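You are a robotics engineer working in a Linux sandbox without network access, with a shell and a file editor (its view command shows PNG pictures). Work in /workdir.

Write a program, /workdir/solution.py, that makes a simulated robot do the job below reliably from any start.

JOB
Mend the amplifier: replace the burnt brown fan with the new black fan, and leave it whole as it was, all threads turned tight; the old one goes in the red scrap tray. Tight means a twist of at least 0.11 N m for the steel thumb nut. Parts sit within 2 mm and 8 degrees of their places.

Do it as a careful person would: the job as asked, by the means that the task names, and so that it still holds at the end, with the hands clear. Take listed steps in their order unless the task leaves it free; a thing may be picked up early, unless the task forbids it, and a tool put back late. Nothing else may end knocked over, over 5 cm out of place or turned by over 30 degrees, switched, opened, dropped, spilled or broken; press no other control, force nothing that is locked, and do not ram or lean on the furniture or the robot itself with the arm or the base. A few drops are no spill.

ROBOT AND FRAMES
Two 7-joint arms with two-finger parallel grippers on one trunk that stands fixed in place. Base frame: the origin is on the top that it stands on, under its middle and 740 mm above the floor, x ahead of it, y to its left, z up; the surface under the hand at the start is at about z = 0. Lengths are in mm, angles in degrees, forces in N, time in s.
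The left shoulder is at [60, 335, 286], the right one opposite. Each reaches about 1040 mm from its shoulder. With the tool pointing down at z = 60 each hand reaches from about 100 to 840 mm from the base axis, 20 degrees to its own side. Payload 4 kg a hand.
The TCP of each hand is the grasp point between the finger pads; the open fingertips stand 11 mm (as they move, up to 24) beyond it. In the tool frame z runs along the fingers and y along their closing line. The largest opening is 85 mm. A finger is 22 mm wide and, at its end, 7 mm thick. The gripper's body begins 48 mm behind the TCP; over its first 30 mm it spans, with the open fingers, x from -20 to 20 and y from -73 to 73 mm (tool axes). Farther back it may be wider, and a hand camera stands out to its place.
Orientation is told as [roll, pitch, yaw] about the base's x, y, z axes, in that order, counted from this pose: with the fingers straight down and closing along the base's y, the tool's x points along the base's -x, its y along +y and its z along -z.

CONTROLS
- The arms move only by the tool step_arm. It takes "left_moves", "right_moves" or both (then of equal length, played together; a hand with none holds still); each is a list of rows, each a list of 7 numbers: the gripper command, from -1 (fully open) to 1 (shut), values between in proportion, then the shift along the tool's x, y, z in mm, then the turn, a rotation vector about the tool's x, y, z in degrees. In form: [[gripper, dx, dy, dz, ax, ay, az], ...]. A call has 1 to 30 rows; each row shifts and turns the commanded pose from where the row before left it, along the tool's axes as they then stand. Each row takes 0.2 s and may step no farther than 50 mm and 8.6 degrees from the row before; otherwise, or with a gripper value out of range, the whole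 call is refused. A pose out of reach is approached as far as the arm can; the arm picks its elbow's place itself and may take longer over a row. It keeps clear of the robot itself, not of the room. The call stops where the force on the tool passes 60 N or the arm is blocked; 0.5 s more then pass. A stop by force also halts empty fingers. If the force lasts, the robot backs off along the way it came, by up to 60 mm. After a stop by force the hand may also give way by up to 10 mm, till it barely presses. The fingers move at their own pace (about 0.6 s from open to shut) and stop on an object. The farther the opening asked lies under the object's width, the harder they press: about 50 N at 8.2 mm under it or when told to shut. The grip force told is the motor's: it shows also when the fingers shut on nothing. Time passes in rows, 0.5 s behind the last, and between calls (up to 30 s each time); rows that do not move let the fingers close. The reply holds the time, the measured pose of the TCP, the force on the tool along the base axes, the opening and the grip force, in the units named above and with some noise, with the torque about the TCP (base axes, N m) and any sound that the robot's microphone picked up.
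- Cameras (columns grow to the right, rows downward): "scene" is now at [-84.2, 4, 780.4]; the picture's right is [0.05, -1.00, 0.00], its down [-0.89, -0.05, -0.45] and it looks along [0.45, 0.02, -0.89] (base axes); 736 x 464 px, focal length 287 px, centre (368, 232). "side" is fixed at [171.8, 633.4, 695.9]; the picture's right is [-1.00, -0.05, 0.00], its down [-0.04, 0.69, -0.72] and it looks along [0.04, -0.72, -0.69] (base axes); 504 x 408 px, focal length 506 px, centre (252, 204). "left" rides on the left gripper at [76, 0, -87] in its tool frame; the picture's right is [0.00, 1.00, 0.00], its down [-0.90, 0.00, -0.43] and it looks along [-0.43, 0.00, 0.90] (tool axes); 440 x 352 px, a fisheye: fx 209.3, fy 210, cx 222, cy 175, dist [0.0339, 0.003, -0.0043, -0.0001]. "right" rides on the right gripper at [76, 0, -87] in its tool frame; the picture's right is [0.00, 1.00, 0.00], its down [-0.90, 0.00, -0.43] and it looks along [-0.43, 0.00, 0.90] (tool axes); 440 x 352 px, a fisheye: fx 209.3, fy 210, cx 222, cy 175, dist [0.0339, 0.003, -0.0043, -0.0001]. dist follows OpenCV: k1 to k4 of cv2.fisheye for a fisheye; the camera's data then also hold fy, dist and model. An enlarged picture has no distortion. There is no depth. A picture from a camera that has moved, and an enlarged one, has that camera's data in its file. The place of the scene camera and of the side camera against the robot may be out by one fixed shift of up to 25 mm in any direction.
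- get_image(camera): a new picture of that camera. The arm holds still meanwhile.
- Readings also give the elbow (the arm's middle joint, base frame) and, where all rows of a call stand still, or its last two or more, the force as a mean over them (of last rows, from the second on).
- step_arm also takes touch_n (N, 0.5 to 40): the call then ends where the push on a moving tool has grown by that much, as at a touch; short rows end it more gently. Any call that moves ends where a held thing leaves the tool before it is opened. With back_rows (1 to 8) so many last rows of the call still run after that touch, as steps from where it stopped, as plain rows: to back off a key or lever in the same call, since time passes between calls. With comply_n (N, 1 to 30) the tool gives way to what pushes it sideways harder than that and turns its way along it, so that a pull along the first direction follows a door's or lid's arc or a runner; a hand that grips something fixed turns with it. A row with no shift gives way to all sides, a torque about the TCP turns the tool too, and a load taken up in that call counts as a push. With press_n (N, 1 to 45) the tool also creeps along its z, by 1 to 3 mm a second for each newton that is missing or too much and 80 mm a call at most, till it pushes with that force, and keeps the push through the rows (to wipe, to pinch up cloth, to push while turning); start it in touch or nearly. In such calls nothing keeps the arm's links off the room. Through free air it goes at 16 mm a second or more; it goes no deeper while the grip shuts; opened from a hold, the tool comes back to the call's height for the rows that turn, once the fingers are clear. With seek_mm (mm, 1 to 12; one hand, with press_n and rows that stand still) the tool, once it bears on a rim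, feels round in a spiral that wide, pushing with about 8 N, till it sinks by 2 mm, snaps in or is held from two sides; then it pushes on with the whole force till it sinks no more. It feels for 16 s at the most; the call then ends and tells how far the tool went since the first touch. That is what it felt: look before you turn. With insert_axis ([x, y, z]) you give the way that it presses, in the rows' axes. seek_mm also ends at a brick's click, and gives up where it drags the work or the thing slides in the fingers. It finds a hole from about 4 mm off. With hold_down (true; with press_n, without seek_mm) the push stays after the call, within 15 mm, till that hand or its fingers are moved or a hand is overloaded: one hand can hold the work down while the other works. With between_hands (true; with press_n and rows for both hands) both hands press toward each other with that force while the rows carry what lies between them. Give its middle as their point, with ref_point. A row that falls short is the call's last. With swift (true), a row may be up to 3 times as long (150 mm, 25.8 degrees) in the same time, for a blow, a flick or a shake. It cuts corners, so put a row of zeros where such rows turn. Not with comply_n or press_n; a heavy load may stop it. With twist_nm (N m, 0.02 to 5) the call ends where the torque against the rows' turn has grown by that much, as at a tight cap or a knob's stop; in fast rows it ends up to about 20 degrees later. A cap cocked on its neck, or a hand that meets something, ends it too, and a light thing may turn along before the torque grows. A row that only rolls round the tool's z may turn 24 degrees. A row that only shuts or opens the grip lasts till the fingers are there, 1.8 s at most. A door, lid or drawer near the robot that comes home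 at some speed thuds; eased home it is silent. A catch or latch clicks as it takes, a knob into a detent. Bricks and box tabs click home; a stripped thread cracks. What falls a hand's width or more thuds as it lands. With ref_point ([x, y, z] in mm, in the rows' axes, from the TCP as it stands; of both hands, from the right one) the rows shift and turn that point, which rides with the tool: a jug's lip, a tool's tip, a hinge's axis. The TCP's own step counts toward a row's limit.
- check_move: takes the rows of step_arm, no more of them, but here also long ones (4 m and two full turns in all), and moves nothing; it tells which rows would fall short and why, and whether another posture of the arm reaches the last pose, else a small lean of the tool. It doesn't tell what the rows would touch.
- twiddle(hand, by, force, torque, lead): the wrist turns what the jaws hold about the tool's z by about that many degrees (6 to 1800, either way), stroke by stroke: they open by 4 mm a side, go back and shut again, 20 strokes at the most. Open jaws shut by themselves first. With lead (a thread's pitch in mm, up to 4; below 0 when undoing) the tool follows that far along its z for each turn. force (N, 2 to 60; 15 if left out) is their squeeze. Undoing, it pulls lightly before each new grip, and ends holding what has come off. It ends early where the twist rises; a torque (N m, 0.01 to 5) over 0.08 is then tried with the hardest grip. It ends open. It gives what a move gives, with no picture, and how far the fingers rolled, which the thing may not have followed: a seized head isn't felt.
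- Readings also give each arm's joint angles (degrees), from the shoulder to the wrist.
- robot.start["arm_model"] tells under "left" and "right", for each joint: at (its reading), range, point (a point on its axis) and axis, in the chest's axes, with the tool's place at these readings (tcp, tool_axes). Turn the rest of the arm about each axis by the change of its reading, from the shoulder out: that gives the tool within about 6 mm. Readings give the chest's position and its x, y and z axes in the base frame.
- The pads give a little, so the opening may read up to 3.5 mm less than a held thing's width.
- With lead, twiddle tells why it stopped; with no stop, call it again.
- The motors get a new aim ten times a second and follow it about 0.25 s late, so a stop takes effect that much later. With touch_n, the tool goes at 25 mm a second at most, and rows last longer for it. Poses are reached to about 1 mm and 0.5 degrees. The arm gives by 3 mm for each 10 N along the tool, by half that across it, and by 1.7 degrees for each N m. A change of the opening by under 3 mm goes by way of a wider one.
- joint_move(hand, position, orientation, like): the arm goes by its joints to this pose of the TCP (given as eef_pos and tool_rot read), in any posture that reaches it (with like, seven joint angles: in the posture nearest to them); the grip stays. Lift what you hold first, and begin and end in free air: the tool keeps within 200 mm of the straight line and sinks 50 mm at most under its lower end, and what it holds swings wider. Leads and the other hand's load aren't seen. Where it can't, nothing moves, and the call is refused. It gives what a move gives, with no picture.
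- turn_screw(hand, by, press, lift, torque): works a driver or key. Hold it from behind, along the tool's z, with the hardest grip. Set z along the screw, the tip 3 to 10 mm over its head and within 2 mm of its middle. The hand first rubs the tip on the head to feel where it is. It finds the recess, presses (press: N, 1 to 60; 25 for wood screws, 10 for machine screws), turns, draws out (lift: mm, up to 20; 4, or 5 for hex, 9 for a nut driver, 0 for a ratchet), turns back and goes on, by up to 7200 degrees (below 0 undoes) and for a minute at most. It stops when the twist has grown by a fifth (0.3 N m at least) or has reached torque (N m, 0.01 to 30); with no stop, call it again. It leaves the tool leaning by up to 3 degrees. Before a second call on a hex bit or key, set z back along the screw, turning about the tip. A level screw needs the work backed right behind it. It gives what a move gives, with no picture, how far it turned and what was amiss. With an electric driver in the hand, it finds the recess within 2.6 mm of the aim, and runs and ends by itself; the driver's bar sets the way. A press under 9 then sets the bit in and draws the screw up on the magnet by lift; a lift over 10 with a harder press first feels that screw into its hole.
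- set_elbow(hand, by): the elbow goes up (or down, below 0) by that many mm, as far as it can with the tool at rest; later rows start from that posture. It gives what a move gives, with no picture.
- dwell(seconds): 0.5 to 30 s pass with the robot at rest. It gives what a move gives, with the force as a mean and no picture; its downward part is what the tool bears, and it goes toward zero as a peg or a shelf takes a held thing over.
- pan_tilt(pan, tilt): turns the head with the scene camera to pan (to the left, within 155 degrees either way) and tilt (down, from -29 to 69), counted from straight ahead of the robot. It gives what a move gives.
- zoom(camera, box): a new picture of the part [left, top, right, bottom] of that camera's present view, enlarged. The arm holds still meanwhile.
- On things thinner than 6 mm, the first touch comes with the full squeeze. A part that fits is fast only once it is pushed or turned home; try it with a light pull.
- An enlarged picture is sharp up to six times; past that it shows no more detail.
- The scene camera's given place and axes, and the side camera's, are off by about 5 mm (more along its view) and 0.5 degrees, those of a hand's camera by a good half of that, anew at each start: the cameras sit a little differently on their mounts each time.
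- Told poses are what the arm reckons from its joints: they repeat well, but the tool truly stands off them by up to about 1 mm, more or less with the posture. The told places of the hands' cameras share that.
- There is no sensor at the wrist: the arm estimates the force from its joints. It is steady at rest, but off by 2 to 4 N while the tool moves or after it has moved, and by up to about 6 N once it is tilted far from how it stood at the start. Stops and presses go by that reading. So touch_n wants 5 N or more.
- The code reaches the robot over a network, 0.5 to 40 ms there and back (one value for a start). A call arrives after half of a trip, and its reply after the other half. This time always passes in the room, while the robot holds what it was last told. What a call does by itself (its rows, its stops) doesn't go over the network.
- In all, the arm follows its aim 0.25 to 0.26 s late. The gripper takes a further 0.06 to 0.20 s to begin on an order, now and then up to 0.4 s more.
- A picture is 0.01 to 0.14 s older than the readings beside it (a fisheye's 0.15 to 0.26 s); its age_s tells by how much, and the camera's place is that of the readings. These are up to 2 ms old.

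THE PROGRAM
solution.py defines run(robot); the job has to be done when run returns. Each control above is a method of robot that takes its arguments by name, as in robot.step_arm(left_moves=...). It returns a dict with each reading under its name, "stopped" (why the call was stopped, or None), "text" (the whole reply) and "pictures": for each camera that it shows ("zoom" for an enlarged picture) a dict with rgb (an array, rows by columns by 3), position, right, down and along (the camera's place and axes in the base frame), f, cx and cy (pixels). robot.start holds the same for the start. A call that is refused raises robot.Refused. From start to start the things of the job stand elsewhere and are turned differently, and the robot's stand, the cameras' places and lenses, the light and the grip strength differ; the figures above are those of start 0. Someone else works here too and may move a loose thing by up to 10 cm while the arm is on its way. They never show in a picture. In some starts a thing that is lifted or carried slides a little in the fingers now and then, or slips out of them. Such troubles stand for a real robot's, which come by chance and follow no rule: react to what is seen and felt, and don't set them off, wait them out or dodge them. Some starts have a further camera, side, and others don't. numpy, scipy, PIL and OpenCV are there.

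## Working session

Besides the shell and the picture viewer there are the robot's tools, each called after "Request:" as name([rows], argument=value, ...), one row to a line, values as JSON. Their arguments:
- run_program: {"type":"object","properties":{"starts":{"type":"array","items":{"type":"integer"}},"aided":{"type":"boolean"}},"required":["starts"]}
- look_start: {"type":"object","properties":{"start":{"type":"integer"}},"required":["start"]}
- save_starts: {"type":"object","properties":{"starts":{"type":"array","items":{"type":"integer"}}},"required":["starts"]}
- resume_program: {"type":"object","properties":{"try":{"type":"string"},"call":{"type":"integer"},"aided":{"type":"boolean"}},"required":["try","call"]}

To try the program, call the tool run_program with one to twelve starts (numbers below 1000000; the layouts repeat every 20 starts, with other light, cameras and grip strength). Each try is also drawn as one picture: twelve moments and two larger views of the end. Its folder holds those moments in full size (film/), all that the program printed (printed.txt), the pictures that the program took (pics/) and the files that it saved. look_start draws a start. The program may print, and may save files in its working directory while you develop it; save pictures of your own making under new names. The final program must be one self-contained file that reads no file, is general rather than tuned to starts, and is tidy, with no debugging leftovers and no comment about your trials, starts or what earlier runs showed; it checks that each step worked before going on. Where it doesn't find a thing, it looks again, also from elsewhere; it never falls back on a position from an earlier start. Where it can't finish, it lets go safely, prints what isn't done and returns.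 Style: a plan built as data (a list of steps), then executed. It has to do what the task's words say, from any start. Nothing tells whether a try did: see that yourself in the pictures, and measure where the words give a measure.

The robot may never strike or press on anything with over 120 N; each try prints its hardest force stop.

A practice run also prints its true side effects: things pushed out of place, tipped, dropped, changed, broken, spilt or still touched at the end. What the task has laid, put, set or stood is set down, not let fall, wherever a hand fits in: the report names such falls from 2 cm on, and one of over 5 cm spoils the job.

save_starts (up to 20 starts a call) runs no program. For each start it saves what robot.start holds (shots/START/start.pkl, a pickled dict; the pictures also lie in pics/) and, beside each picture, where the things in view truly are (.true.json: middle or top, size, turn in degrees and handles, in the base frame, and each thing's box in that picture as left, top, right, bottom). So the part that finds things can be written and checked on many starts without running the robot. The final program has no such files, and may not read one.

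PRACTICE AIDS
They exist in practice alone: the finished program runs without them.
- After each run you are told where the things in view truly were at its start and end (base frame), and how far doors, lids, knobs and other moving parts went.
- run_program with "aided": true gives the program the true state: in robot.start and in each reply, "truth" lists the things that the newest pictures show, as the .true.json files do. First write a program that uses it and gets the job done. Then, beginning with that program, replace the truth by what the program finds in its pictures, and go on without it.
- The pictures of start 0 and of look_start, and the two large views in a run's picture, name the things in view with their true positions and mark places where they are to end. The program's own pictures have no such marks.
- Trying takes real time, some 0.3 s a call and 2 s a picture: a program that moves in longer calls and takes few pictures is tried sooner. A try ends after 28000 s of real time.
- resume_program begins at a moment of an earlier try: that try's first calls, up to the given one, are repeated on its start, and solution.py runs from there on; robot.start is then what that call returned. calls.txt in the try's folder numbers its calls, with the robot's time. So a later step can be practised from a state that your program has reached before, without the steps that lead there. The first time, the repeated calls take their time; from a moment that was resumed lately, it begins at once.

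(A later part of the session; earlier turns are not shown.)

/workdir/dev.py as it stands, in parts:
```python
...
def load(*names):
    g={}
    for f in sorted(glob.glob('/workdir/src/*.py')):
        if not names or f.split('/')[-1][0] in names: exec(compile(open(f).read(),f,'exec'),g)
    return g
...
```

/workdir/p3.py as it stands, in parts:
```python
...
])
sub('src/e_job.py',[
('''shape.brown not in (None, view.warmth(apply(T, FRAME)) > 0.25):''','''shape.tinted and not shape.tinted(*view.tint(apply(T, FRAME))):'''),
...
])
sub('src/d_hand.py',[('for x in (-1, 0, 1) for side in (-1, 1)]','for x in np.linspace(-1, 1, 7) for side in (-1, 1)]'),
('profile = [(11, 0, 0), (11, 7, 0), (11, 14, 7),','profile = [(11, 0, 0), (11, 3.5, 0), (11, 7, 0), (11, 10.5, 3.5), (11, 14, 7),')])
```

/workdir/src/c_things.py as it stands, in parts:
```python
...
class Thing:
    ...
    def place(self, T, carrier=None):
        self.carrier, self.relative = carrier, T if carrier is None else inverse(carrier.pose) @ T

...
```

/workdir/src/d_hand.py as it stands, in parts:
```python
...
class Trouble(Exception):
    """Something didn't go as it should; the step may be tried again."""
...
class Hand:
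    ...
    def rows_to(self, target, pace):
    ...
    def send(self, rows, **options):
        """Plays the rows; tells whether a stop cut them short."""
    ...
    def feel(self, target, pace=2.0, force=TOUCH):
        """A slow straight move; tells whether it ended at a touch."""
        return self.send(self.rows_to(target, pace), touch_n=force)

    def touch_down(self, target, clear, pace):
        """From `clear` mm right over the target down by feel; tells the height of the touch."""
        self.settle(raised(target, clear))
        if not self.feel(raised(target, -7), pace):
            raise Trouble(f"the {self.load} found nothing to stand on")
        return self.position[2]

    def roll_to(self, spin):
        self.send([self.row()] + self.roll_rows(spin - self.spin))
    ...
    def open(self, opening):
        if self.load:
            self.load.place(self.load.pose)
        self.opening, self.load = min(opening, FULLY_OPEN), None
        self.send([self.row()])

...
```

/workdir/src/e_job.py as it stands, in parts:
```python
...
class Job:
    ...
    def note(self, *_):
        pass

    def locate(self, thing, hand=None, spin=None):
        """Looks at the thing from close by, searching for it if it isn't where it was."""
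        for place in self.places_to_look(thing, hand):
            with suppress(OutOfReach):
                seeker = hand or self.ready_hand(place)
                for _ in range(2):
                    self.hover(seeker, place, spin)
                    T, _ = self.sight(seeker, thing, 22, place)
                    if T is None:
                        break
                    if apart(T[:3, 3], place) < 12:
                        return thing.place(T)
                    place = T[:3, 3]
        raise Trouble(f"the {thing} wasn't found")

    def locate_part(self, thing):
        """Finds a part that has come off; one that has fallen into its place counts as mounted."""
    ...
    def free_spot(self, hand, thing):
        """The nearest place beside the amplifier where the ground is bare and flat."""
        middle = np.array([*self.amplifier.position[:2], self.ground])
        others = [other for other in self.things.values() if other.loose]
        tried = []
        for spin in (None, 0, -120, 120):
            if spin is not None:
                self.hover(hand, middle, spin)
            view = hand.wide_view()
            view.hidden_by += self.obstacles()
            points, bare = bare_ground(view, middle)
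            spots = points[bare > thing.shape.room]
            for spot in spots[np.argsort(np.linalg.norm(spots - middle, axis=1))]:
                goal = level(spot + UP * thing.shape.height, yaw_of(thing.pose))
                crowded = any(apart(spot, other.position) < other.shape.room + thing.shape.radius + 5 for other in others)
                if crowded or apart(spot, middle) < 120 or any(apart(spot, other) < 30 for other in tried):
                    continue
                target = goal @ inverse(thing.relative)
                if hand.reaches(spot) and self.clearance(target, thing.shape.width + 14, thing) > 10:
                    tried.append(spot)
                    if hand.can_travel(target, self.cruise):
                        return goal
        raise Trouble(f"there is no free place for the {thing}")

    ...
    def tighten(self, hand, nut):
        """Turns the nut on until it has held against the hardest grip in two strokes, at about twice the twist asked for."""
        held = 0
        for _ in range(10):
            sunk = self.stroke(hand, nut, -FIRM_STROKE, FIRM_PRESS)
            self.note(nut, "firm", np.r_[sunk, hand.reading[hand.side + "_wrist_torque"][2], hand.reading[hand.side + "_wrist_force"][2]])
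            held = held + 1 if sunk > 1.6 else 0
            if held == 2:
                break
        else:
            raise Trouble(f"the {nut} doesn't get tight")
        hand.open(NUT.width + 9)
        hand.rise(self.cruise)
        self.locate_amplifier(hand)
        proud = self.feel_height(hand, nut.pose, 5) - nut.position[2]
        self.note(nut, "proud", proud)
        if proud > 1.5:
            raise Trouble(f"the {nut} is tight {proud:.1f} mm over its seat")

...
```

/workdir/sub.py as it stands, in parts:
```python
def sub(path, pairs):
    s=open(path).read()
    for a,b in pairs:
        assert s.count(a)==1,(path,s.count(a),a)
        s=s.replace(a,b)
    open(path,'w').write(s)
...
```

```bash
cd /workdir; grep -l "== find the things" runs/*/printed.txt | wc -l; grep -H "Trying" runs/*/printed.txt | grep -v "runs/02[0234]_" | sed -e 's/printed.txt://' -e 's/runs\///' | cut -c1-150 | awk '!s[$0]++' | tail -90
```

```text
44
015_start0/Trying to find the things: the guard wasn't seen from all sides.
015_start2/Trying to screw the first nut tight: the first nut had shifted in the fingers.
015_start2/Trying to screw the second nut tight: the second nut had shifted in the fingers.
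015_start9/Trying to find the things: not seen: amplifier.
016_start0/Trying to fit the new fan: the right hand didn't get where it should.
016_start1/Trying to lay the old fan in the scrap tray: the amplifier is no longer where it was.
016_start1/Trying to screw the first nut tight: the first nut had shifted in the fingers.
016_start1/Trying to screw the second nut tight: the second nut doesn't get tight.
016_start1/Trying to screw the second nut tight: the right hand didn't get where it should.
016_start10/Trying to undo the first nut: the first nut slipped out of the fingers.
016_start10/Trying to fit the new fan: the new fan slipped out of the fingers.
016_start10/Trying to put the guard back: the guard stopped 5 mm over its seat.
016_start10/Trying to screw the first nut tight: the fingers closed to 0 mm instead of 18.
016_start10/Trying to screw the first nut tight: the first nut didn't find its stud.
016_start11/Trying to screw the first nut tight: the first nut is no longer where it was.
016_start11/Trying to screw the first nut tight: the first nut didn't find its stud.
016_start11/Trying to screw the second nut tight: the second nut didn't find its stud.
016_start12/Trying to screw the first nut tight: the first nut is no longer where it was.
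016_start12/Trying to screw the first nut tight: the first nut didn't find its stud.
016_start12/Trying to screw the second nut tight: the second nut didn't find its stud.
016_start13/Trying to screw the first nut tight: the first nut doesn't get tight.
016_start13/Trying to screw the first nut tight: the right hand didn't get where it should.
016_start13/Trying to screw the first nut tight: the left hand met something on its way down.
016_start3/Trying to screw the first nut tight: the first nut is no longer where it was.
016_start3/Trying to screw the first nut tight: the first nut doesn't get tight.
016_start3/Trying to screw the first nut tight: the right hand didn't get where it should.
016_start4/Trying to screw the first nut tight: the first nut didn't find its stud.
016_start4/Trying to screw the second nut tight: the second nut is no longer where it was.
016_start5/Trying to screw the first nut tight: the first nut didn't find its stud.
016_start5/Trying to screw the first nut tight: the nut isn't between the fingers.
016_start5/Trying to screw the first nut tight: the first nut wasn't found.
016_start5/Trying to screw the first nut tight: the right hand met something on its way down.
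016_start7/Trying to screw the first nut tight: the first nut didn't find its stud.
016_start7/Trying to screw the first nut tight: the first nut doesn't get tight.
016_start7/Trying to screw the first nut tight: the right hand didn't get where it should.
016_start8/Trying to screw the first nut tight: the first nut didn't find its stud.
016_start8/Trying to screw the second nut tight: the second nut is no longer where it was.
016_start8/Trying to screw the second nut tight: the second nut had shifted in the fingers.
016_start9/Trying to screw the second nut tight: the second nut didn't find its stud.
016_start9/Trying to screw the second nut tight: the second nut doesn't get tight.
016_start9/Trying to screw the second nut tight: the right hand met something on its way down.
016_start9/Trying to screw the second nut tight: the right hand didn't get where it should.
019_start0/Trying to screw the first nut tight: the first nut didn't find its stud.
019_start10/Trying to screw the second nut tight: the right hand can't get there.
021_start22/Trying to undo the second nut: the second nut found no ground.
021_start22/Trying to put the guard back: the guard slipped out of the fingers.
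021_start22/Trying to put the guard back: the guard wasn't found.
021_start23/Trying to lay the old fan in the scrap tray: the amplifier is no longer where it was.
021_start25/Trying to fit the new fan: the new fan found nothing to stand on.
021_start25/Trying to put the guard back: the guard slipped out of the fingers.
021_start25/Trying to put the guard back: the guard wasn't found.
021_start30/Trying to find the things: the guard wasn't seen from all sides.
021_start35/Trying to lay the old fan in the scrap tray: the amplifier is no longer where it was.
025_start22/Trying fit_on guard : the guard had shifted in the fingers
025_start22/Trying fit_on old fan : the old fan wasn't found
025_start23/Trying fit_on old fan : the fingers met something on their way down to the old fan
025_start23/Trying fit_on old fan : the right hand met something on its way down
025_start25/Trying fit_on guard : the guard slipped out of the fingers
025_start25/Trying fit_on old fan : the old fan had shifted in the fingers
025_start30/Trying fit_on old fan : the old fan wasn't found
026_start1/Trying to fit the new fan: the new fan stopped 19 mm over its seat.
026_start1/Trying to put the guard back: the guard is no longer where it was.
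026_start25/Trying to put the guard back: the guard slipped out of the fingers.
026_start48/Trying to fit the new fan: the new fan stopped 33 mm over its seat.
026_start48/Trying to screw the first nut tight: the first nut had shifted in the fingers.
026_start51/Trying to screw the second nut tight: the fingers didn't feel the ground beside the second nut.
026_start51/Trying to screw the second nut tight: the second nut wasn't found.
```

```bash
cd /workdir; cat sub.py; cp -r src v/src_026; cat > /tmp/p.py <<'E'
from sub import sub
sub('src/d_hand.py', '''        """A slow straight move; tells whether it ended at a touch."""
        return self.send(self.rows_to(target, pace), touch_n=force)
''', '''        """A slow straight move; tells whether it ended at a touch.

        The arm's sense of force wavers, so a touch counts once it is felt again at the same place.
        """
        touch = None
        while self.send(self.rows_to(target, pace), touch_n=force):
            if touch is not None and np.linalg.norm(self.position - touch) < 1:
                return True
            touch = self.position
        return False
''')
sub('src/e_job.py', '''                    place = T[:3, 3]
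        raise Trouble(f"the {thing} wasn't found")
''', '''                    place = T[:3, 3]
        thing.not_at.clear()
        raise Trouble(f"the {thing} wasn't found")
''')
sub('src/e_job.py', '''        """The nearest place beside the amplifier where the ground is bare and flat."""''',
 '''        """A place near the amplifier and in easy reach where the ground is bare and flat."""''')
sub('src/e_job.py', '''            for spot in spots[np.argsort(np.linalg.norm(spots - middle, axis=1))]:
''', '''            stretch = np.maximum(np.linalg.norm((spots - hand.shoulder)[:, :2], axis=1) - 550, 0)
            for spot in spots[np.argsort(np.linalg.norm(spots - middle, axis=1) + 0.5 * stretch)]:
''')
sub('src/e_job.py', '''        """Turns the nut on until it has held against the hardest grip in two strokes, at about twice the twist asked for."""''',
'''        """Turns the nut on until the pads, at their hardest grip, have slipped round it in two strokes running."""''')
E
python3 /tmp/p.py 2>&1 || (PYTHONPATH=. python3 /tmp/p.py); cat > strip.py <<'E'
import re, sys
s = sys.stdin.read()
s = s.replace('''    def note(self, *_):
        pass

''', '')
s = ''.join(l for l in s.splitlines(True) if not l.strip().startswith('self.note('))
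assert 'note' not in s
sys.stdout.write(s)
E
cat > build.sh <<'E'
#!/bin/bash
cd /workdir
if [ "$1" = final ]; then cat src/*.py | python3 strip.py > solution.py; else cat src/*.py tail.py > solution.py; fi
python3 -m py_compile solution.py && python3 -m pyflakes solution.py 2>/dev/null; wc -l solution.py; awk 'length>125' solution.py | wc -l
E
./build.sh final; ./build.sh; git -C /workdir status 2>/dev/null | head -1; ls runs/026_start46/pics | head -50 | tr '\n' ' '
```

```text
def sub(path, pairs):
    s=open(path).read()
    for a,b in pairs:
        assert s.count(a)==1,(path,s.count(a),a)
        s=s.replace(a,b)
    open(path,'w').write(s)
def between(path,a,b,new):
    s=open(path).read(); i=s.index(a); j=s.index(b,i) if b else len(s)
    open(path,'w').write(s[:i]+new+s[j:])
Traceback (most recent call last):
  File "/tmp/p.py", line 2, in <module>
    sub('src/d_hand.py', '''        """A slow straight move; tells whether it ended at a touch."""
    ~~~^^^^^^^^^^^^^^^^^^^^^^^^^^^^^^^^^^^^^^^^^^^^^^^^^^^^^^^^^^^^^^^^^^^^^^^^^^^^^^^^^^^^^^^^^^^
TypeError: sub() takes 2 positional arguments but 3 were given
1403 solution.py
0
1477 solution.py
9
000_left.json 000_left.png 000_right.json 000_right.png 000_scene.json 000_scene.png 000_side.json 000_side.png 001_scene.json 001_scene.png 005_right.json 005_right.png 009_zoom.json 009_zoom.png 011_zoom.json 011_zoom.png 015_zoom.json 015_zoom.png 019_zoom.json 019_zoom.png 022_zoom.json 022_zoom.png 033_zoom.json 033_zoom.png 037_zoom.json 037_zoom.png 089_zoom.json 089_zoom.png 092_zoom.json 092_zoom.png 093_right.json 093_right.png 105_zoom.json 105_zoom.png 110_zoom.json 110_zoom.png 113_zoom.json 113_zoom.png 161_zoom.json 161_zoom.png 163_zoom.json 163_zoom.png 164_right.json 164_right.png 176_zoom.json 176_zoom.png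 179_zoom.json 179_zoom.png 183_zoom.json 183_zoom.png Traceback (most recent call last):
  File "/tmp/p.py", line 2, in <module>
    sub('src/d_hand.py', '''        """A slow straight move; tells whether it ended at a touch."""
    ~~~^^^^^^^^^^^^^^^^^^^^^^^^^^^^^^^^^^^^^^^^^^^^^^^^^^^^^^^^^^^^^^^^^^^^^^^^^^^^^^^^^^^^^^^^^^^
            return self.send(self.rows_to(target, pace), touch_n=force)
            ^^^^^^^^^^^^^^^^^^^^^^^^^^^^^^^^^^^^^^^^^^^^^^^^^^^^^^^^^^^
    ...<9 lines>...
            return False
            ^^^^^^^^^^^^
    ''')
    ^^^^
TypeError: sub() takes 2 positional arguments but 3 were given
```

```bash
cd /workdir; sed -i 's/^from sub import sub$/from sub import sub as _s\nsub = lambda p, a, b: _s(p, [(a, b)])/' /tmp/p.py; PYTHONPATH=. python3 /tmp/p.py && ./build.sh; diff -r src v/src_026 | wc -l; python3 - <<'E'
from PIL import Image
import glob, pickle, numpy as np
L = pickle.load(open('runs/026_start46/log.pkl','rb'))
ims=[]
for name in ('old fan','new fan','guard'):
    c=[l for l in L if l['name']==name and l['held'] is None and l['score']>0.8]
    for l in (c[0], c[-1]): ims.append(np.array(Image.fromarray(np.asarray(l['pic']['rgb']).astype('uint8')).resize((400,400))))
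Image.fromarray(np.vstack([np.hstack(ims[0::2]),np.hstack(ims[1::2])])).save('pics/fans.png')
E
```

```text
1487 solution.py
9
31
```

View /workdir/pics/fans.png

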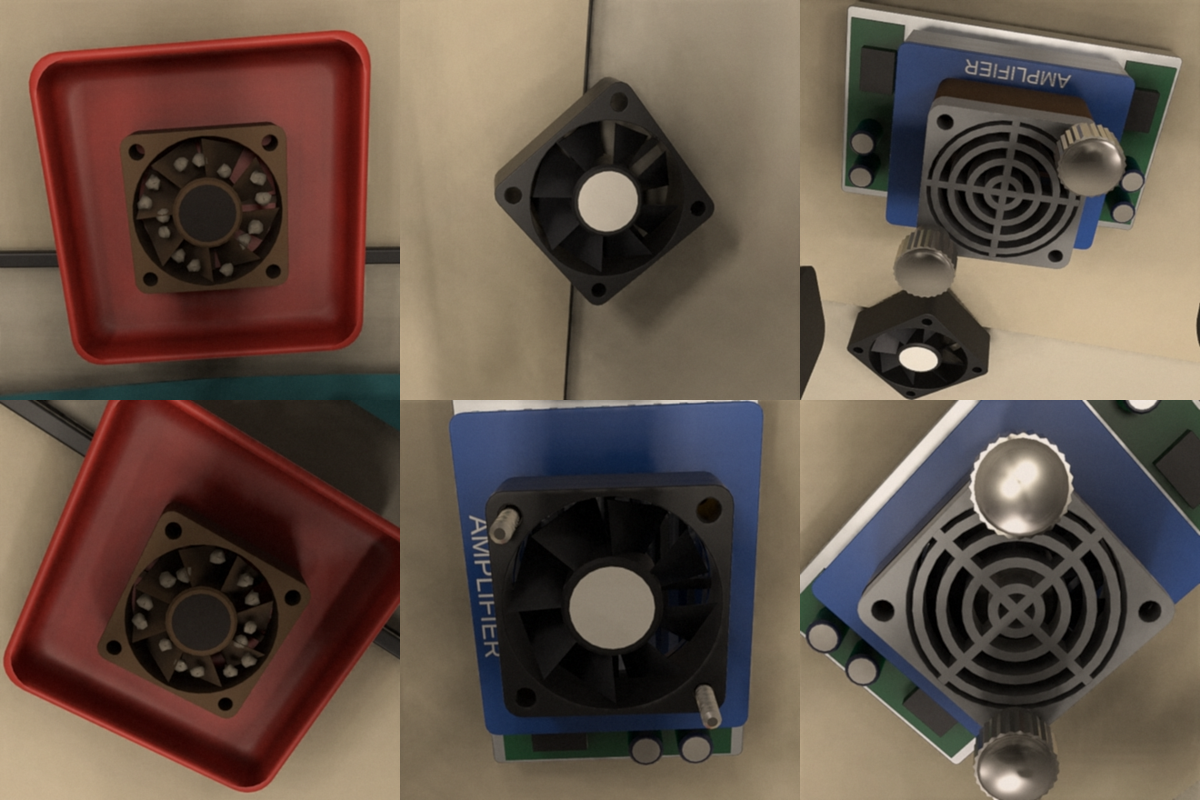

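Request:
run_program(starts=[60,61,62,63,64,65,66,67,68,69,70,71])

```text
start 60: the program ran to its end; ended at 714 s after 440 calls; force stops 0; side effects: none; picture: runs/028_start60/film.png
truly, at the start (base frame, mm): new black fan middle [204.0, 251.0, 16.0], turned 114.0 degrees; grey fan guard middle [329.0, 20.0, 69.0], turned -90.0 degrees; steel thumb nut middle [309.0, 40.0, 82.0], turned -90.0 degrees; steel thumb nut middle [349.0, 0.0, 82.0], turned -90.0 degrees; burnt brown fan middle [329.0, 20.0, 55.0], turned -90.0 degrees; red scrap tray top [319.0, -195.0, 14.0], turned -90.0 degrees; red scrap tray middle [319.0, -194.0, 21.0], turned -90.0 degrees; amplifier heat sink middle [329.0, 20.0, 43.0], turned -90.0 degrees; beige work board middle [346.0, 70.0, 6.0], turned -82.0 degrees; red trackball ball middle [602.0, 366.0, 24.0], turned -6.0 degrees; small white dish middle [602.0, 366.0, 10.0], turned -6.0 degrees; teal t-shirt middle [328.0, 518.0, 44.0], its own corners (two of the hem, then the upper outer ends) [[235.0, 510.0, 3.0], [339.0, 536.0, 2.0], [248.0, 392.0, 12.0], [260.0, 577.0, 1.0]], the middle of its top edge [438.0, 486.0, 4.0], 12% lying open; folded teal t-shirt middle [330.0, -453.0, 29.0], turned -179.0 degrees; folded teal t-shirt middle [334.0, -459.0, 9.0], turned 179.0 degrees; grey t-shirt middle [614.0, -448.0, 54.0], its own corners (two of the hem, then the upper outer ends) [[697.0, -487.0, 2.0], [673.0, -469.0, 2.0], [703.0, -400.0, 26.0], [692.0, -407.0, 1.0]], the middle of its top edge [584.0, -438.0, 88.0], 10% lying open
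truly, at the end (base frame, mm): new black fan middle [325.0, 20.0, 55.0], turned 89.0 degrees; grey fan guard middle [324.0, 19.0, 69.0], turned -92.0 degrees; steel thumb nut middle [305.0, 40.0, 82.0], turned 106.0 degrees; steel thumb nut middle [343.0, -1.0, 82.0], turned 82.0 degrees; burnt brown fan middle [321.0, -192.0, 24.0], turned 180.0 degrees; red scrap tray top [320.0, -193.0, 14.0], turned -90.0 degrees; red scrap tray middle [320.0, -192.0, 21.0], turned -90.0 degrees; amplifier heat sink middle [324.0, 20.0, 43.0], turned -92.0 degrees; teal t-shirt middle [328.0, 518.0, 44.0], its own corners (two of the hem, then the upper outer ends) [[235.0, 510.0, 3.0], [339.0, 536.0, 2.0], [248.0, 392.0, 12.0], [260.0, 577.0, 1.0]], the middle of its top edge [438.0, 486.0, 4.0], 12% lying open; beige work board middle [347.0, 71.0, 6.0], turned -82.0 degrees; folded teal t-shirt middle [330.0, -453.0, 29.0], turned -179.0 degrees; folded teal t-shirt middle [334.0, -459.0, 9.0], turned 179.0 degrees; red trackball ball middle [602.0, 366.0, 24.0], turned -6.0 degrees; small white dish middle [602.0, 366.0, 10.0], turned -6.0 degrees
mplifier score 1.00 at [330.9   18.86  44.3 ] yaw 2.1 tilt 0.2
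  #266 402s guard score 0.96 at [330.98  19.32  72.15] yaw 2.1 tilt 0.2
== screw the first nut tight  #266 402s
  #269 405s first nut score 0.90 at [330.86 140.09  24.15] yaw -0.8 tilt 0.0
  #286 428s amplifier score 1.00 at [330.52  18.99  44.31] yaw 2.1 tilt 0.4
  #287 428s first nut HELD score 0.98 at [360.03  19.7  121.45] yaw 89.7 tilt 0.2 inhand [-0.13 -0.   -7.95] [0.19 0.51]
  #295 439s first nut sunk [ 2.3   2.52 -0.03  0.32]
  #328 527s first nut firm [ 1.65  0.19 -0.5 ]
  #332 534s first nut firm [3.95 0.05 0.1 ]
  #337 538s amplifier score 1.00 at [330.89  19.4   44.71] yaw 0.2 tilt 0.3
  #344 547s first nut proud -0.5
== screw the second nut tight  #344 547s
  #347 549s second nut score 0.95 at [276.61 126.17  23.8 ] yaw 5.8 tilt 0.0
  #366 574s amplifier score 1.00 at [331.2  19.3  44.5] yaw 0.2 tilt 0.5
  #367 574s second nut HELD score 0.98 at [361.34  20.97 122.36] yaw -89.9 tilt 0.1 inhand [-0.49 -0.01 -8.34] [0.18 0.19]
  #376 587s second nut sunk [ 2.4   2.54 -0.24  0.39]
  #409 677s second nut firm [ 1.25 -0.06 -0.3 ]
  #413 684s second nut firm [ 3.75  0.23 -0.2 ]
  #417 693s second nut firm [ 2.85  0.17 -0.7 ]
  #422 698s amplifier score 1.00 at [324.57  18.76  44.87] yaw -1.2 tilt 0.2
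  #429 707s second nut proud -0.3
== look the work over  #429 707s
  #432 708s amplifier score 1.00 at [324.38  18.95  45.06] yaw -1.3 tilt 0.3
  #433 708s guard score 0.96 at [325.12  18.53  72.89] yaw -1.4 tilt 0.2
  #436 711s scrap tray score 1.00 at [ 320.38 -192.27   31.32] yaw 0.3 tilt 3.4
  #439 712s old fan score 0.97 at [ 320.76 -191.71   33.81] yaw -90.1 tilt 3.2
The amplifier is mended.
cpu 34
. . . . . . . . . . . . . . . . . . . . . . . . . . . . . . . . . . . . . . . . . . . . . . . . . . . . . . . . . . . . . . . . . . . . . . . . . . . . . . . . . . . . . . . . . . . . . . . . . . . . . . . . . . . . . . . . . . . . . . . . . . . . . . . . . . . . . . . . . . . . . . . . . . . . . . . . . . . . . . . . . . . . . . . . . . . . . . . . . . . . . . . . . . . . . . . . . . . . . . . . . . . . . . . . . . . . . . . . . . . . . . . . . . . . . . . . . . . . . . . . . . . . . . . . . . . . . . . . . . . . . . . . . . . . . . . . . . . . . . . . . . . . . . . . . . . . . . . . . . . . . . . . . . . . . . . . . . . . . . . . . . . . . . . . . . . . . . . . . . . . . . . . . . . . . . . . . . . . . . . . . . . . . . . . . . . . . . . . . . . . . . . . . . . . . . . . . . . . . . . .

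start 61: the program ran to its end; ended at 686 s after 435 calls; force stops 0; side effects: none; picture: runs/028_start61/film.png
truly, at the start (base frame, mm): new black fan middle [191.0, 212.0, 15.0], turned -36.0 degrees; grey fan guard middle [329.0, 20.0, 69.0], turned -90.0 degrees; steel thumb nut middle [309.0, 40.0, 82.0], turned -90.0 degrees; steel thumb nut middle [349.0, 0.0, 82.0], turned -90.0 degrees; burnt brown fan middle [329.0, 20.0, 55.0], turned -90.0 degrees; red scrap tray top [319.0, -195.0, 13.0], turned -90.0 degrees; amplifier heat sink middle [329.0, 20.0, 43.0], turned -90.0 degrees; red scrap tray middle [319.0, -194.0, 20.0], turned -90.0 degrees; beige work board middle [311.0, 40.0, 6.0], turned -92.0 degrees; red trackball ball middle [555.0, 384.0, 24.0], turned -29.0 degrees; small white dish middle [555.0, 384.0, 10.0], turned -29.0 degrees
truly, at the end (base frame, mm): new black fan middle [323.0, 17.0, 55.0], turned -92.0 degrees; grey fan guard middle [323.0, 17.0, 69.0], turned -92.0 degrees; steel thumb nut middle [304.0, 38.0, 82.0], turned 119.0 degrees; steel thumb nut middle [343.0, -3.0, 82.0], turned 156.0 degrees; burnt brown fan middle [320.0, -193.0, 23.0], turned 180.0 degrees; red scrap tray top [320.0, -193.0, 13.0], turned -90.0 degrees; red scrap tray middle [320.0, -193.0, 20.0], turned -90.0 degrees; amplifier heat sink middle [323.0, 18.0, 43.0], turned -92.0 degrees; teal t-shirt middle [329.0, 518.0, 44.0], its own corners (two of the hem, then the upper outer ends) [[235.0, 510.0, 3.0], [339.0, 536.0, 2.0], [248.0, 392.0, 12.0], [260.0, 577.0, 1.0]], the middle of its top edge [438.0, 486.0, 4.0], 12% lying open; beige work board middle [312.0, 41.0, 6.0], turned -92.0 degrees; folded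 teal t-shirt middle [330.0, -453.0, 29.0], turned -179.0 degrees; red trackball ball middle [555.0, 384.0, 24.0], turned -29.0 degrees; folded teal t-shirt middle [334.0, -459.0, 9.0], turned 179.0 degrees; small white dish middle [555.0, 384.0, 10.0], turned -29.0 degrees
[ 0.45  0.39 -0.12]
  #262 390s amplifier score 0.96 at [329.57  17.81  44.87] yaw 1.3 tilt 0.9
  #263 390s guard score 0.96 at [328.65  18.78  73.25] yaw 1.3 tilt 0.3
== screw the first nut tight  #263 390s
  #266 392s first nut score 1.00 at [329.71 140.46  24.53] yaw -0.2 tilt 0.0
  #285 417s amplifier score 1.00 at [329.11  17.57  45.25] yaw 1.2 tilt 0.5
  #286 417s first nut HELD score 0.96 at [359.21  19.58 117.98] yaw 90.3 tilt 0.2 inhand [ -0.31   0.   -12.12] [-0.02  0.27]
  #295 430s first nut sunk [ 2.3   1.45  0.28 -0.4 ]
  #328 517s first nut firm [ 1.65 -0.05  0.5 ]
  #332 524s first nut firm [3.45 0.06 1.9 ]
  #337 528s amplifier score 1.00 at [329.14  18.42  45.65] yaw -0.7 tilt 0.7
  #344 536s first nut proud -0.51
== screw the second nut tight  #344 536s
  #347 538s second nut score 0.95 at [260.01 115.48  25.27] yaw 6.7 tilt 0.0
  #364 560s amplifier score 1.00 at [328.71  17.63  45.72] yaw -0.7 tilt 1.4
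  #365 560s second nut HELD score 0.96 at [358.72  19.7  119.96] yaw -89.6 tilt 0.1 inhand [ -0.02   0.01 -10.84] [0.05 0.13]
  #375 573s second nut sunk [ 2.5   1.43 -0.3   0.27]
  #408 661s second nut firm [ 1.85 -0.12  1.4 ]
  #412 668s second nut firm [ 2.85  0.   -1.7 ]
  #417 671s amplifier score 1.00 at [324.03  17.43  46.07] yaw -1.6 tilt 0.9
  #424 679s second nut proud -0.11
== look the work over  #424 679s
  #427 680s amplifier score 1.00 at [324.51  17.74  46.29] yaw -1.5 tilt 0.8
  #428 680s guard score 0.93 at [323.97  17.17  74.02] yaw -1.6 tilt 0.3
  #431 683s scrap tray score 1.00 at [ 320.54 -192.73   30.74] yaw 0.3 tilt 2.5
  #434 684s old fan score 0.98 at [ 320.18 -192.82   32.9 ] yaw -89.8 tilt 2.5
The amplifier is mended.
cpu 34
. . . . . . . . . . . . . . . . . . . . . . . . . . . . . . . . . . . . . . . . . . . . . . . . . . . . . . . . . . . . . . . . . . . . . . . . . . . . . . . . . . . . . . . . . . . . . . . . . . . . . . . . . . . . . . . . . . . . . . . . . . . . . . . . . . . . . . . . . . . . . . . . . . . . . . . . . . . . . . . . . . . . . . . . . . . . . . . . . . . . . . . . . . . . . . . . . . . . . . . . . . . . . . . . . . . . . . . . . . . . . . . . . . . . . . . . . . . . . . . . . . . . . . . . . . . . . . . . . . . . . . . . . . . . . . . . . . . . . . . . . . . . . . . . . . . . . . . . . . . . . . . . . . . . . . . . . . . . . . . . . . . . . . . . . . . . . . . . . . . . . . . . . . . . . . . . . . . . . . . . . . . . . . . . . . . . . . . . . . . . . . . . . . . . . . . . . . . . . . . .

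start 62: the program ran to its end; ended at 679 s after 431 calls; force stops 0; side effects: none; picture: runs/028_start62/film.png
truly, at the start (base frame, mm): new black fan middle [426.0, 116.0, 17.0], turned -167.0 degrees; grey fan guard middle [329.0, -80.0, 69.0], turned -90.0 degrees; steel thumb nut middle [309.0, -60.0, 82.0], turned -90.0 degrees; steel thumb nut middle [349.0, -100.0, 82.0], turned -90.0 degrees; burnt brown fan middle [329.0, -80.0, 55.0], turned -90.0 degrees; red scrap tray top [319.0, -295.0, 14.0], turned -90.0 degrees; red scrap tray middle [319.0, -294.0, 21.0], turned -90.0 degrees; amplifier heat sink middle [329.0, -80.0, 43.0], turned -90.0 degrees; beige work board middle [355.0, -39.0, 6.0], turned -94.0 degrees; folded teal t-shirt middle [330.0, -553.0, 29.0], turned -179.0 degrees; folded teal t-shirt middle [334.0, -559.0, 9.0], turned 179.0 degrees
truly, at the end (base frame, mm): new black fan middle [326.0, -82.0, 55.0], turned 174.0 degrees; grey fan guard middle [326.0, -82.0, 69.0], turned -96.0 degrees; steel thumb nut middle [308.0, -59.0, 82.0], turned 110.0 degrees; steel thumb nut middle [343.0, -103.0, 82.0], turned 29.0 degrees; burnt brown fan middle [321.0, -292.0, 24.0], turned 180.0 degrees; red scrap tray top [320.0, -293.0, 14.0], turned -90.0 degrees; red scrap tray middle [320.0, -292.0, 21.0], turned -90.0 degrees; amplifier heat sink middle [326.0, -81.0, 43.0], turned -96.0 degrees; teal t-shirt middle [329.0, 418.0, 44.0], its own corners (two of the hem, then the upper outer ends) [[235.0, 410.0, 3.0], [339.0, 436.0, 2.0], [248.0, 292.0, 12.0], [260.0, 477.0, 1.0]], the middle of its top edge [438.0, 386.0, 4.0], 12% lying open; beige work board middle [356.0, -38.0, 6.0], turned -94.0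 degrees; folded teal t-shirt middle [330.0, -553.0, 29.0], turned -179.0 degrees; folded teal t-shirt middle [334.0, -559.0, 9.0], turned 179.0 degrees; red trackball ball middle [612.0, 272.0, 24.0], turned 14.0 degrees; small white dish middle [612.0, 272.0, 10.0], turned 14.0 degrees
0.5   0.34 -0.06]
  #260 390s amplifier score 1.00 at [328.49 -80.35  44.28] yaw 1.7 tilt 0.2
  #261 390s guard score 0.98 at [329.29 -81.24  72.65] yaw 1.7 tilt 0.2
== screw the first nut tight  #261 390s
  #264 392s first nut score 0.90 at [328.12  41.5   23.93] yaw -11.2 tilt 0.1
  #281 414s amplifier score 0.99 at [328.9  -81.07  44.24] yaw 1.7 tilt 0.5
  #282 414s first nut HELD score 0.98 at [357.55 -84.35 120.79] yaw -99.9 tilt 0.3 inhand [-0.07 -0.01 -9.41] [ 0.06 -0.05]
  #292 427s first nut sunk [ 2.5   2.77  0.71 -0.17]
  #325 513s first nut firm [ 2.85  0.11 -1.1 ]
  #329 520s first nut firm [2.95 0.07 0.3 ]
  #334 524s amplifier score 1.00 at [329.81 -80.36  45.14] yaw -2.4 tilt 0.2
  #341 532s first nut proud -0.01
== screw the second nut tight  #341 532s
  #344 533s second nut score 0.97 at [ 287.5  -193.51   24.45] yaw -2.4 tilt 0.0
  #361 555s amplifier score 1.00 at [330.35 -80.13  45.4 ] yaw -2.6 tilt 0.8
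  #362 555s second nut HELD score 0.96 at [359.2  -84.4  121.04] yaw -100.4 tilt 0.3 inhand [-0.09 -0.01 -8.66] [0.03 0.15]
  #371 567s second nut sunk [ 2.4   3.21 -1.07 -0.69]
  #404 653s second nut firm [ 2.45  0.06 -0.8 ]
  #408 659s second nut firm [ 3.25 -0.05 -0.7 ]
  #413 663s amplifier score 1.00 at [325.45 -81.15  45.1 ] yaw -6.1 tilt 0.3
  #420 672s second nut proud -0.11
== look the work over  #420 672s
  #423 672s amplifier score 1.00 at [324.7  -80.98  44.96] yaw -6.1 tilt 0.2
  #424 672s guard score 0.91 at [325.9  -81.83  72.64] yaw -6.1 tilt 0.5
  #427 675s scrap tray score 1.00 at [ 320.32 -290.66   30.69] yaw -0.2 tilt 3.6
  #430 677s old fan score 0.95 at [ 321.53 -291.86   33.12] yaw -90.2 tilt 3.6
The amplifier is mended.
cpu 35
. . . . . . . . . . . . . . . . . . . . . . . . . . . . . . . . . . . . . . . . . . . . . . . . . . . . . . . . . . . . . . . . . . . . . . . . . . . . . . . . . . . . . . . . . . . . . . . . . . . . . . . . . . . . . . . . . . . . . . . . . . . . . . . . . . . . . . . . . . . . . . . . . . . . . . . . . . . . . . . . . . . . . . . . . . . . . . . . . . . . . . . . . . . . . . . . . . . . . . . . . . . . . . . . . . . . . . . . . . . . . . . . . . . . . . . . . . . . . . . . . . . . . . . . . . . . . . . . . . . . . . . . . . . . . . . . . . . . . . . . . . . . . . . . . . . . . . . . . . . . . . . . . . . . . . . . . . . . . . . . . . . . . . . . . . . . . . . . . . . . . . . . . . . . . . . . . . . . . . . . . . . . . . . . . . . . . . . . . . . . . . . . . . . . . . . . . . . . . . . .

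start 63: the program ran to its end; ended at 708 s after 435 calls; force stops 0; side effects: none; picture: runs/028_start63/film.png
truly, at the start (base frame, mm): new black fan middle [380.0, 213.0, 17.0], turned 39.0 degrees; grey fan guard middle [329.0, 20.0, 69.0], turned -90.0 degrees; steel thumb nut middle [309.0, 40.0, 82.0], turned -90.0 degrees; steel thumb nut middle [349.0, 0.0, 82.0], turned -90.0 degrees; burnt brown fan middle [329.0, 20.0, 55.0], turned -90.0 degrees; red scrap tray top [319.0, -195.0, 13.0], turned -90.0 degrees; red scrap tray middle [319.0, -194.0, 20.0], turned -90.0 degrees; amplifier heat sink middle [329.0, 20.0, 43.0], turned -90.0 degrees; beige work board middle [381.0, 46.0, 6.0], turned -88.0 degrees; red trackball ball middle [611.0, 332.0, 24.0], turned -3.0 degrees; small white dish middle [611.0, 332.0, 10.0], turned -3.0 degrees
truly, at the end (base frame, mm): new black fan middle [326.0, 20.0, 55.0], turned -4.0 degrees; grey fan guard middle [326.0, 20.0, 69.0], turned -94.0 degrees; steel thumb nut middle [307.0, 42.0, 82.0], turned 107.0 degrees; steel thumb nut middle [344.0, -1.0, 82.0], turned 125.0 degrees; burnt brown fan middle [320.0, -192.0, 23.0], turned 180.0 degrees; red scrap tray top [320.0, -193.0, 13.0], turned -90.0 degrees; red scrap tray middle [320.0, -192.0, 20.0], turned -90.0 degrees; amplifier heat sink middle [326.0, 20.0, 43.0], turned -93.0 degrees; teal t-shirt middle [328.0, 518.0, 44.0], its own corners (two of the hem, then the upper outer ends) [[235.0, 510.0, 3.0], [339.0, 536.0, 2.0], [248.0, 392.0, 12.0], [260.0, 577.0, 1.0]], the middle of its top edge [438.0, 486.0, 4.0], 12% lying open; beige work board middle [382.0, 47.0, 6.0], turned -88.0 degrees; folded teal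 t-shirt middle [330.0, -453.0, 29.0], turned -179.0 degrees; folded teal t-shirt middle [334.0, -459.0, 9.0], turned 179.0 degrees; red trackball ball middle [611.0, 332.0, 24.0], turned -3.0 degrees; small white dish middle [611.0, 332.0, 10.0], turned -3.0 degrees
lifier score 0.97 at [328.85  19.81  45.19] yaw 0.1 tilt 0.4
  #263 398s guard score 0.96 at [328.99  20.31  72.79] yaw 0.4 tilt 0.2
== screw the first nut tight  #263 398s
  #266 401s first nut score 1.00 at [329.76 140.01  24.65] yaw -0.7 tilt 0.0
  #284 426s amplifier score 1.00 at [328.75  20.23  44.57] yaw 0.1 tilt 0.1
  #285 426s first nut HELD score 0.91 at [357.89  20.89 121.28] yaw 90.1 tilt 0.5 inhand [-0.7   0.   -8.82] [0.32 0.33]
  #293 437s first nut sunk [ 2.4   3.35 -0.49 -0.66]
  #326 526s first nut firm [ 1.35 -0.22 -0.2 ]
  #330 533s first nut firm [4.05 0.06 0.3 ]
  #334 540s first nut firm [ 3.35 -0.12  0.4 ]
  #339 543s amplifier score 1.00 at [329.18  20.03  45.13] yaw -1.6 tilt 0.2
  #346 552s first nut proud -0.1
== screw the second nut tight  #346 552s
  #349 554s second nut score 1.00 at [205.94  19.78  15.5 ] yaw 6.7 tilt 0.0
  #366 578s amplifier score 1.00 at [328.74  21.15  45.43] yaw -1.5 tilt 0.3
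  #367 578s second nut HELD score 0.93 at [359.67  21.1  120.95] yaw -89.7 tilt 0.4 inhand [-0.09  0.02 -9.85] [0.46 0.25]
  #375 590s second nut sunk [ 2.4   1.92 -0.39 -0.19]
  #408 680s second nut firm [1.65 0.02 0.2 ]
  #412 687s second nut firm [ 3.15 -0.07  0.1 ]
  #417 690s amplifier score 1.00 at [326.01  20.4   45.2 ] yaw -3.3 tilt 0.4
  #424 699s second nut proud -0.2
== look the work over  #424 699s
  #427 700s amplifier score 1.00 at [325.82  20.    44.78] yaw -3.3 tilt 0.4
  #428 700s guard score 0.92 at [326.22  20.54  72.77] yaw -3.9 tilt 0.2
  #431 704s scrap tray score 1.00 at [ 320.32 -192.21   30.3 ] yaw -0.1 tilt 2.5
  #434 706s old fan score 0.98 at [ 320.08 -191.18   33.01] yaw -90.2 tilt 2.6
The amplifier is mended.
cpu 34
. . . . . . . . . . . . . . . . . . . . . . . . . . . . . . . . . . . . . . . . . . . . . . . . . . . . . . . . . . . . . . . . . . . . . . . . . . . . . . . . . . . . . . . . . . . . . . . . . . . . . . . . . . . . . . . . . . . . . . . . . . . . . . . . . . . . . . . . . . . . . . . . . . . . . . . . . . . . . . . . . . . . . . . . . . . . . . . . . . . . . . . . . . . . . . . . . . . . . . . . . . . . . . . . . . . . . . . . . . . . . . . . . . . . . . . . . . . . . . . . . . . . . . . . . . . . . . . . . . . . . . . . . . . . . . . . . . . . . . . . . . . . . . . . . . . . . . . . . . . . . . . . . . . . . . . . . . . . . . . . . . . . . . . . . . . . . . . . . . . . . . . . . . . . . . . . . . . . . . . . . . . . . . . . . . . . . . . . . . . . . . . . . . . . . . . . . . . . . . . .

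start 64: the program ran to its end; ended at 713 s after 450 calls; force stops 0; side effects: none; picture: runs/028_start64/film.png
truly, at the start (base frame, mm): new black fan middle [237.0, 182.0, 17.0], turned 46.0 degrees; grey fan guard middle [329.0, 20.0, 69.0], turned -90.0 degrees; steel thumb nut middle [309.0, 40.0, 82.0], turned -90.0 degrees; steel thumb nut middle [349.0, 0.0, 82.0], turned -90.0 degrees; burnt brown fan middle [329.0, 20.0, 55.0], turned -90.0 degrees; red scrap tray top [319.0, -195.0, 13.0], turned -90.0 degrees; beige work board middle [360.0, 48.0, 6.0], turned -86.0 degrees; amplifier heat sink middle [329.0, 20.0, 43.0], turned -90.0 degrees; red trackball ball middle [568.0, 371.0, 24.0], turned -23.0 degrees; red scrap tray middle [319.0, -194.0, 20.0], turned -90.0 degrees; small white dish middle [568.0, 371.0, 10.0], turned -23.0 degrees; teal t-shirt middle [328.0, 518.0, 44.0], its own corners (two of the hem, then the upper outer ends) [[235.0, 510.0, 3.0], [339.0, 536.0, 2.0], [248.0, 392.0, 12.0], [260.0, 577.0, 1.0]], the middle of its top edge [438.0, 486.0, 4.0], 12% lying open
truly, at the end (base frame, mm): new black fan middle [325.0, 20.0, 55.0], turned -3.0 degrees; grey fan guard middle [326.0, 19.0, 69.0], turned -93.0 degrees; steel thumb nut middle [307.0, 41.0, 82.0], turned 117.0 degrees; steel thumb nut middle [344.0, -2.0, 82.0], turned 153.0 degrees; burnt brown fan middle [320.0, -193.0, 23.0], turned -180.0 degrees; red scrap tray top [320.0, -193.0, 13.0], turned -90.0 degrees; red scrap tray middle [320.0, -193.0, 20.0], turned -90.0 degrees; amplifier heat sink middle [326.0, 19.0, 43.0], turned -93.0 degrees; teal t-shirt middle [328.0, 518.0, 44.0], its own corners (two of the hem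, then the upper outer ends) [[235.0, 510.0, 3.0], [339.0, 536.0, 2.0], [248.0, 392.0, 12.0], [260.0, 577.0, 1.0]], the middle of its top edge [438.0, 486.0, 4.0], 12% lying open; beige work board middle [360.0, 49.0, 6.0], turned -86.0 degrees; folded teal t-shirt middle [330.0, -453.0, 29.0], turned -179.0 degrees; folded teal t-shirt middle [334.0, -459.0, 9.0], turned 179.0 degrees; red trackball ball middle [568.0, 371.0, 24.0], turned -23.0 degrees; small white dish middle [568.0, 371.0, 10.0], turned -23.0 degrees
 guard short [ 0.01 -0.11 -0.24]
  #280 418s amplifier score 0.99 at [327.7   21.31  45.16] yaw 0.7 tilt 1.1
  #281 418s guard score 0.97 at [327.98  21.18  72.98] yaw 0.7 tilt 0.1
== screw the first nut tight  #281 418s
  #284 421s first nut score 1.00 at [328.02 141.72  24.19] yaw -0.3 tilt 0.0
  #302 445s amplifier score 1.00 at [327.78  21.62  45.27] yaw 0.7 tilt 0.1
  #303 445s first nut HELD score 0.96 at [357.77  22.73 121.05] yaw 90.7 tilt 0.7 inhand [-0.15  0.01 -9.45] [ 0.41 -0.34]
  #312 458s first nut sunk [ 2.4   2.83  0.25 -0.42]
  #345 545s first nut firm [ 1.75 -0.13  1.1 ]
  #349 552s first nut firm [3.45 0.34 4.8 ]
  #354 556s amplifier score 1.00 at [327.41  21.05  44.94] yaw -0.6 tilt 0.5
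  #361 564s first nut proud 0.2
== screw the second nut tight  #361 564s
  #364 566s second nut score 0.97 at [203.82  20.8   17.79] yaw 7.1 tilt 0.0
  #381 588s amplifier score 1.00 at [328.4   21.17  45.54] yaw -0.5 tilt 0.8
  #382 588s second nut HELD score 0.93 at [357.04  23.   120.39] yaw -89.1 tilt 0.4 inhand [ 0.02  0.01 -9.71] [0.46 0.25]
  #390 599s second nut sunk [ 2.5   3.07 -0.9  -0.3 ]
  #423 686s second nut firm [3.35 0.1  1.4 ]
  #427 693s second nut firm [ 2.45 -0.03  2.  ]
  #432 697s amplifier score 1.00 at [325.06  20.15  45.14] yaw -3.3 tilt 0.6
  #439 706s second nut proud 0.4
== look the work over  #439 706s
  #442 707s amplifier score 0.97 at [324.17  20.13  44.56] yaw -3.3 tilt 0.4
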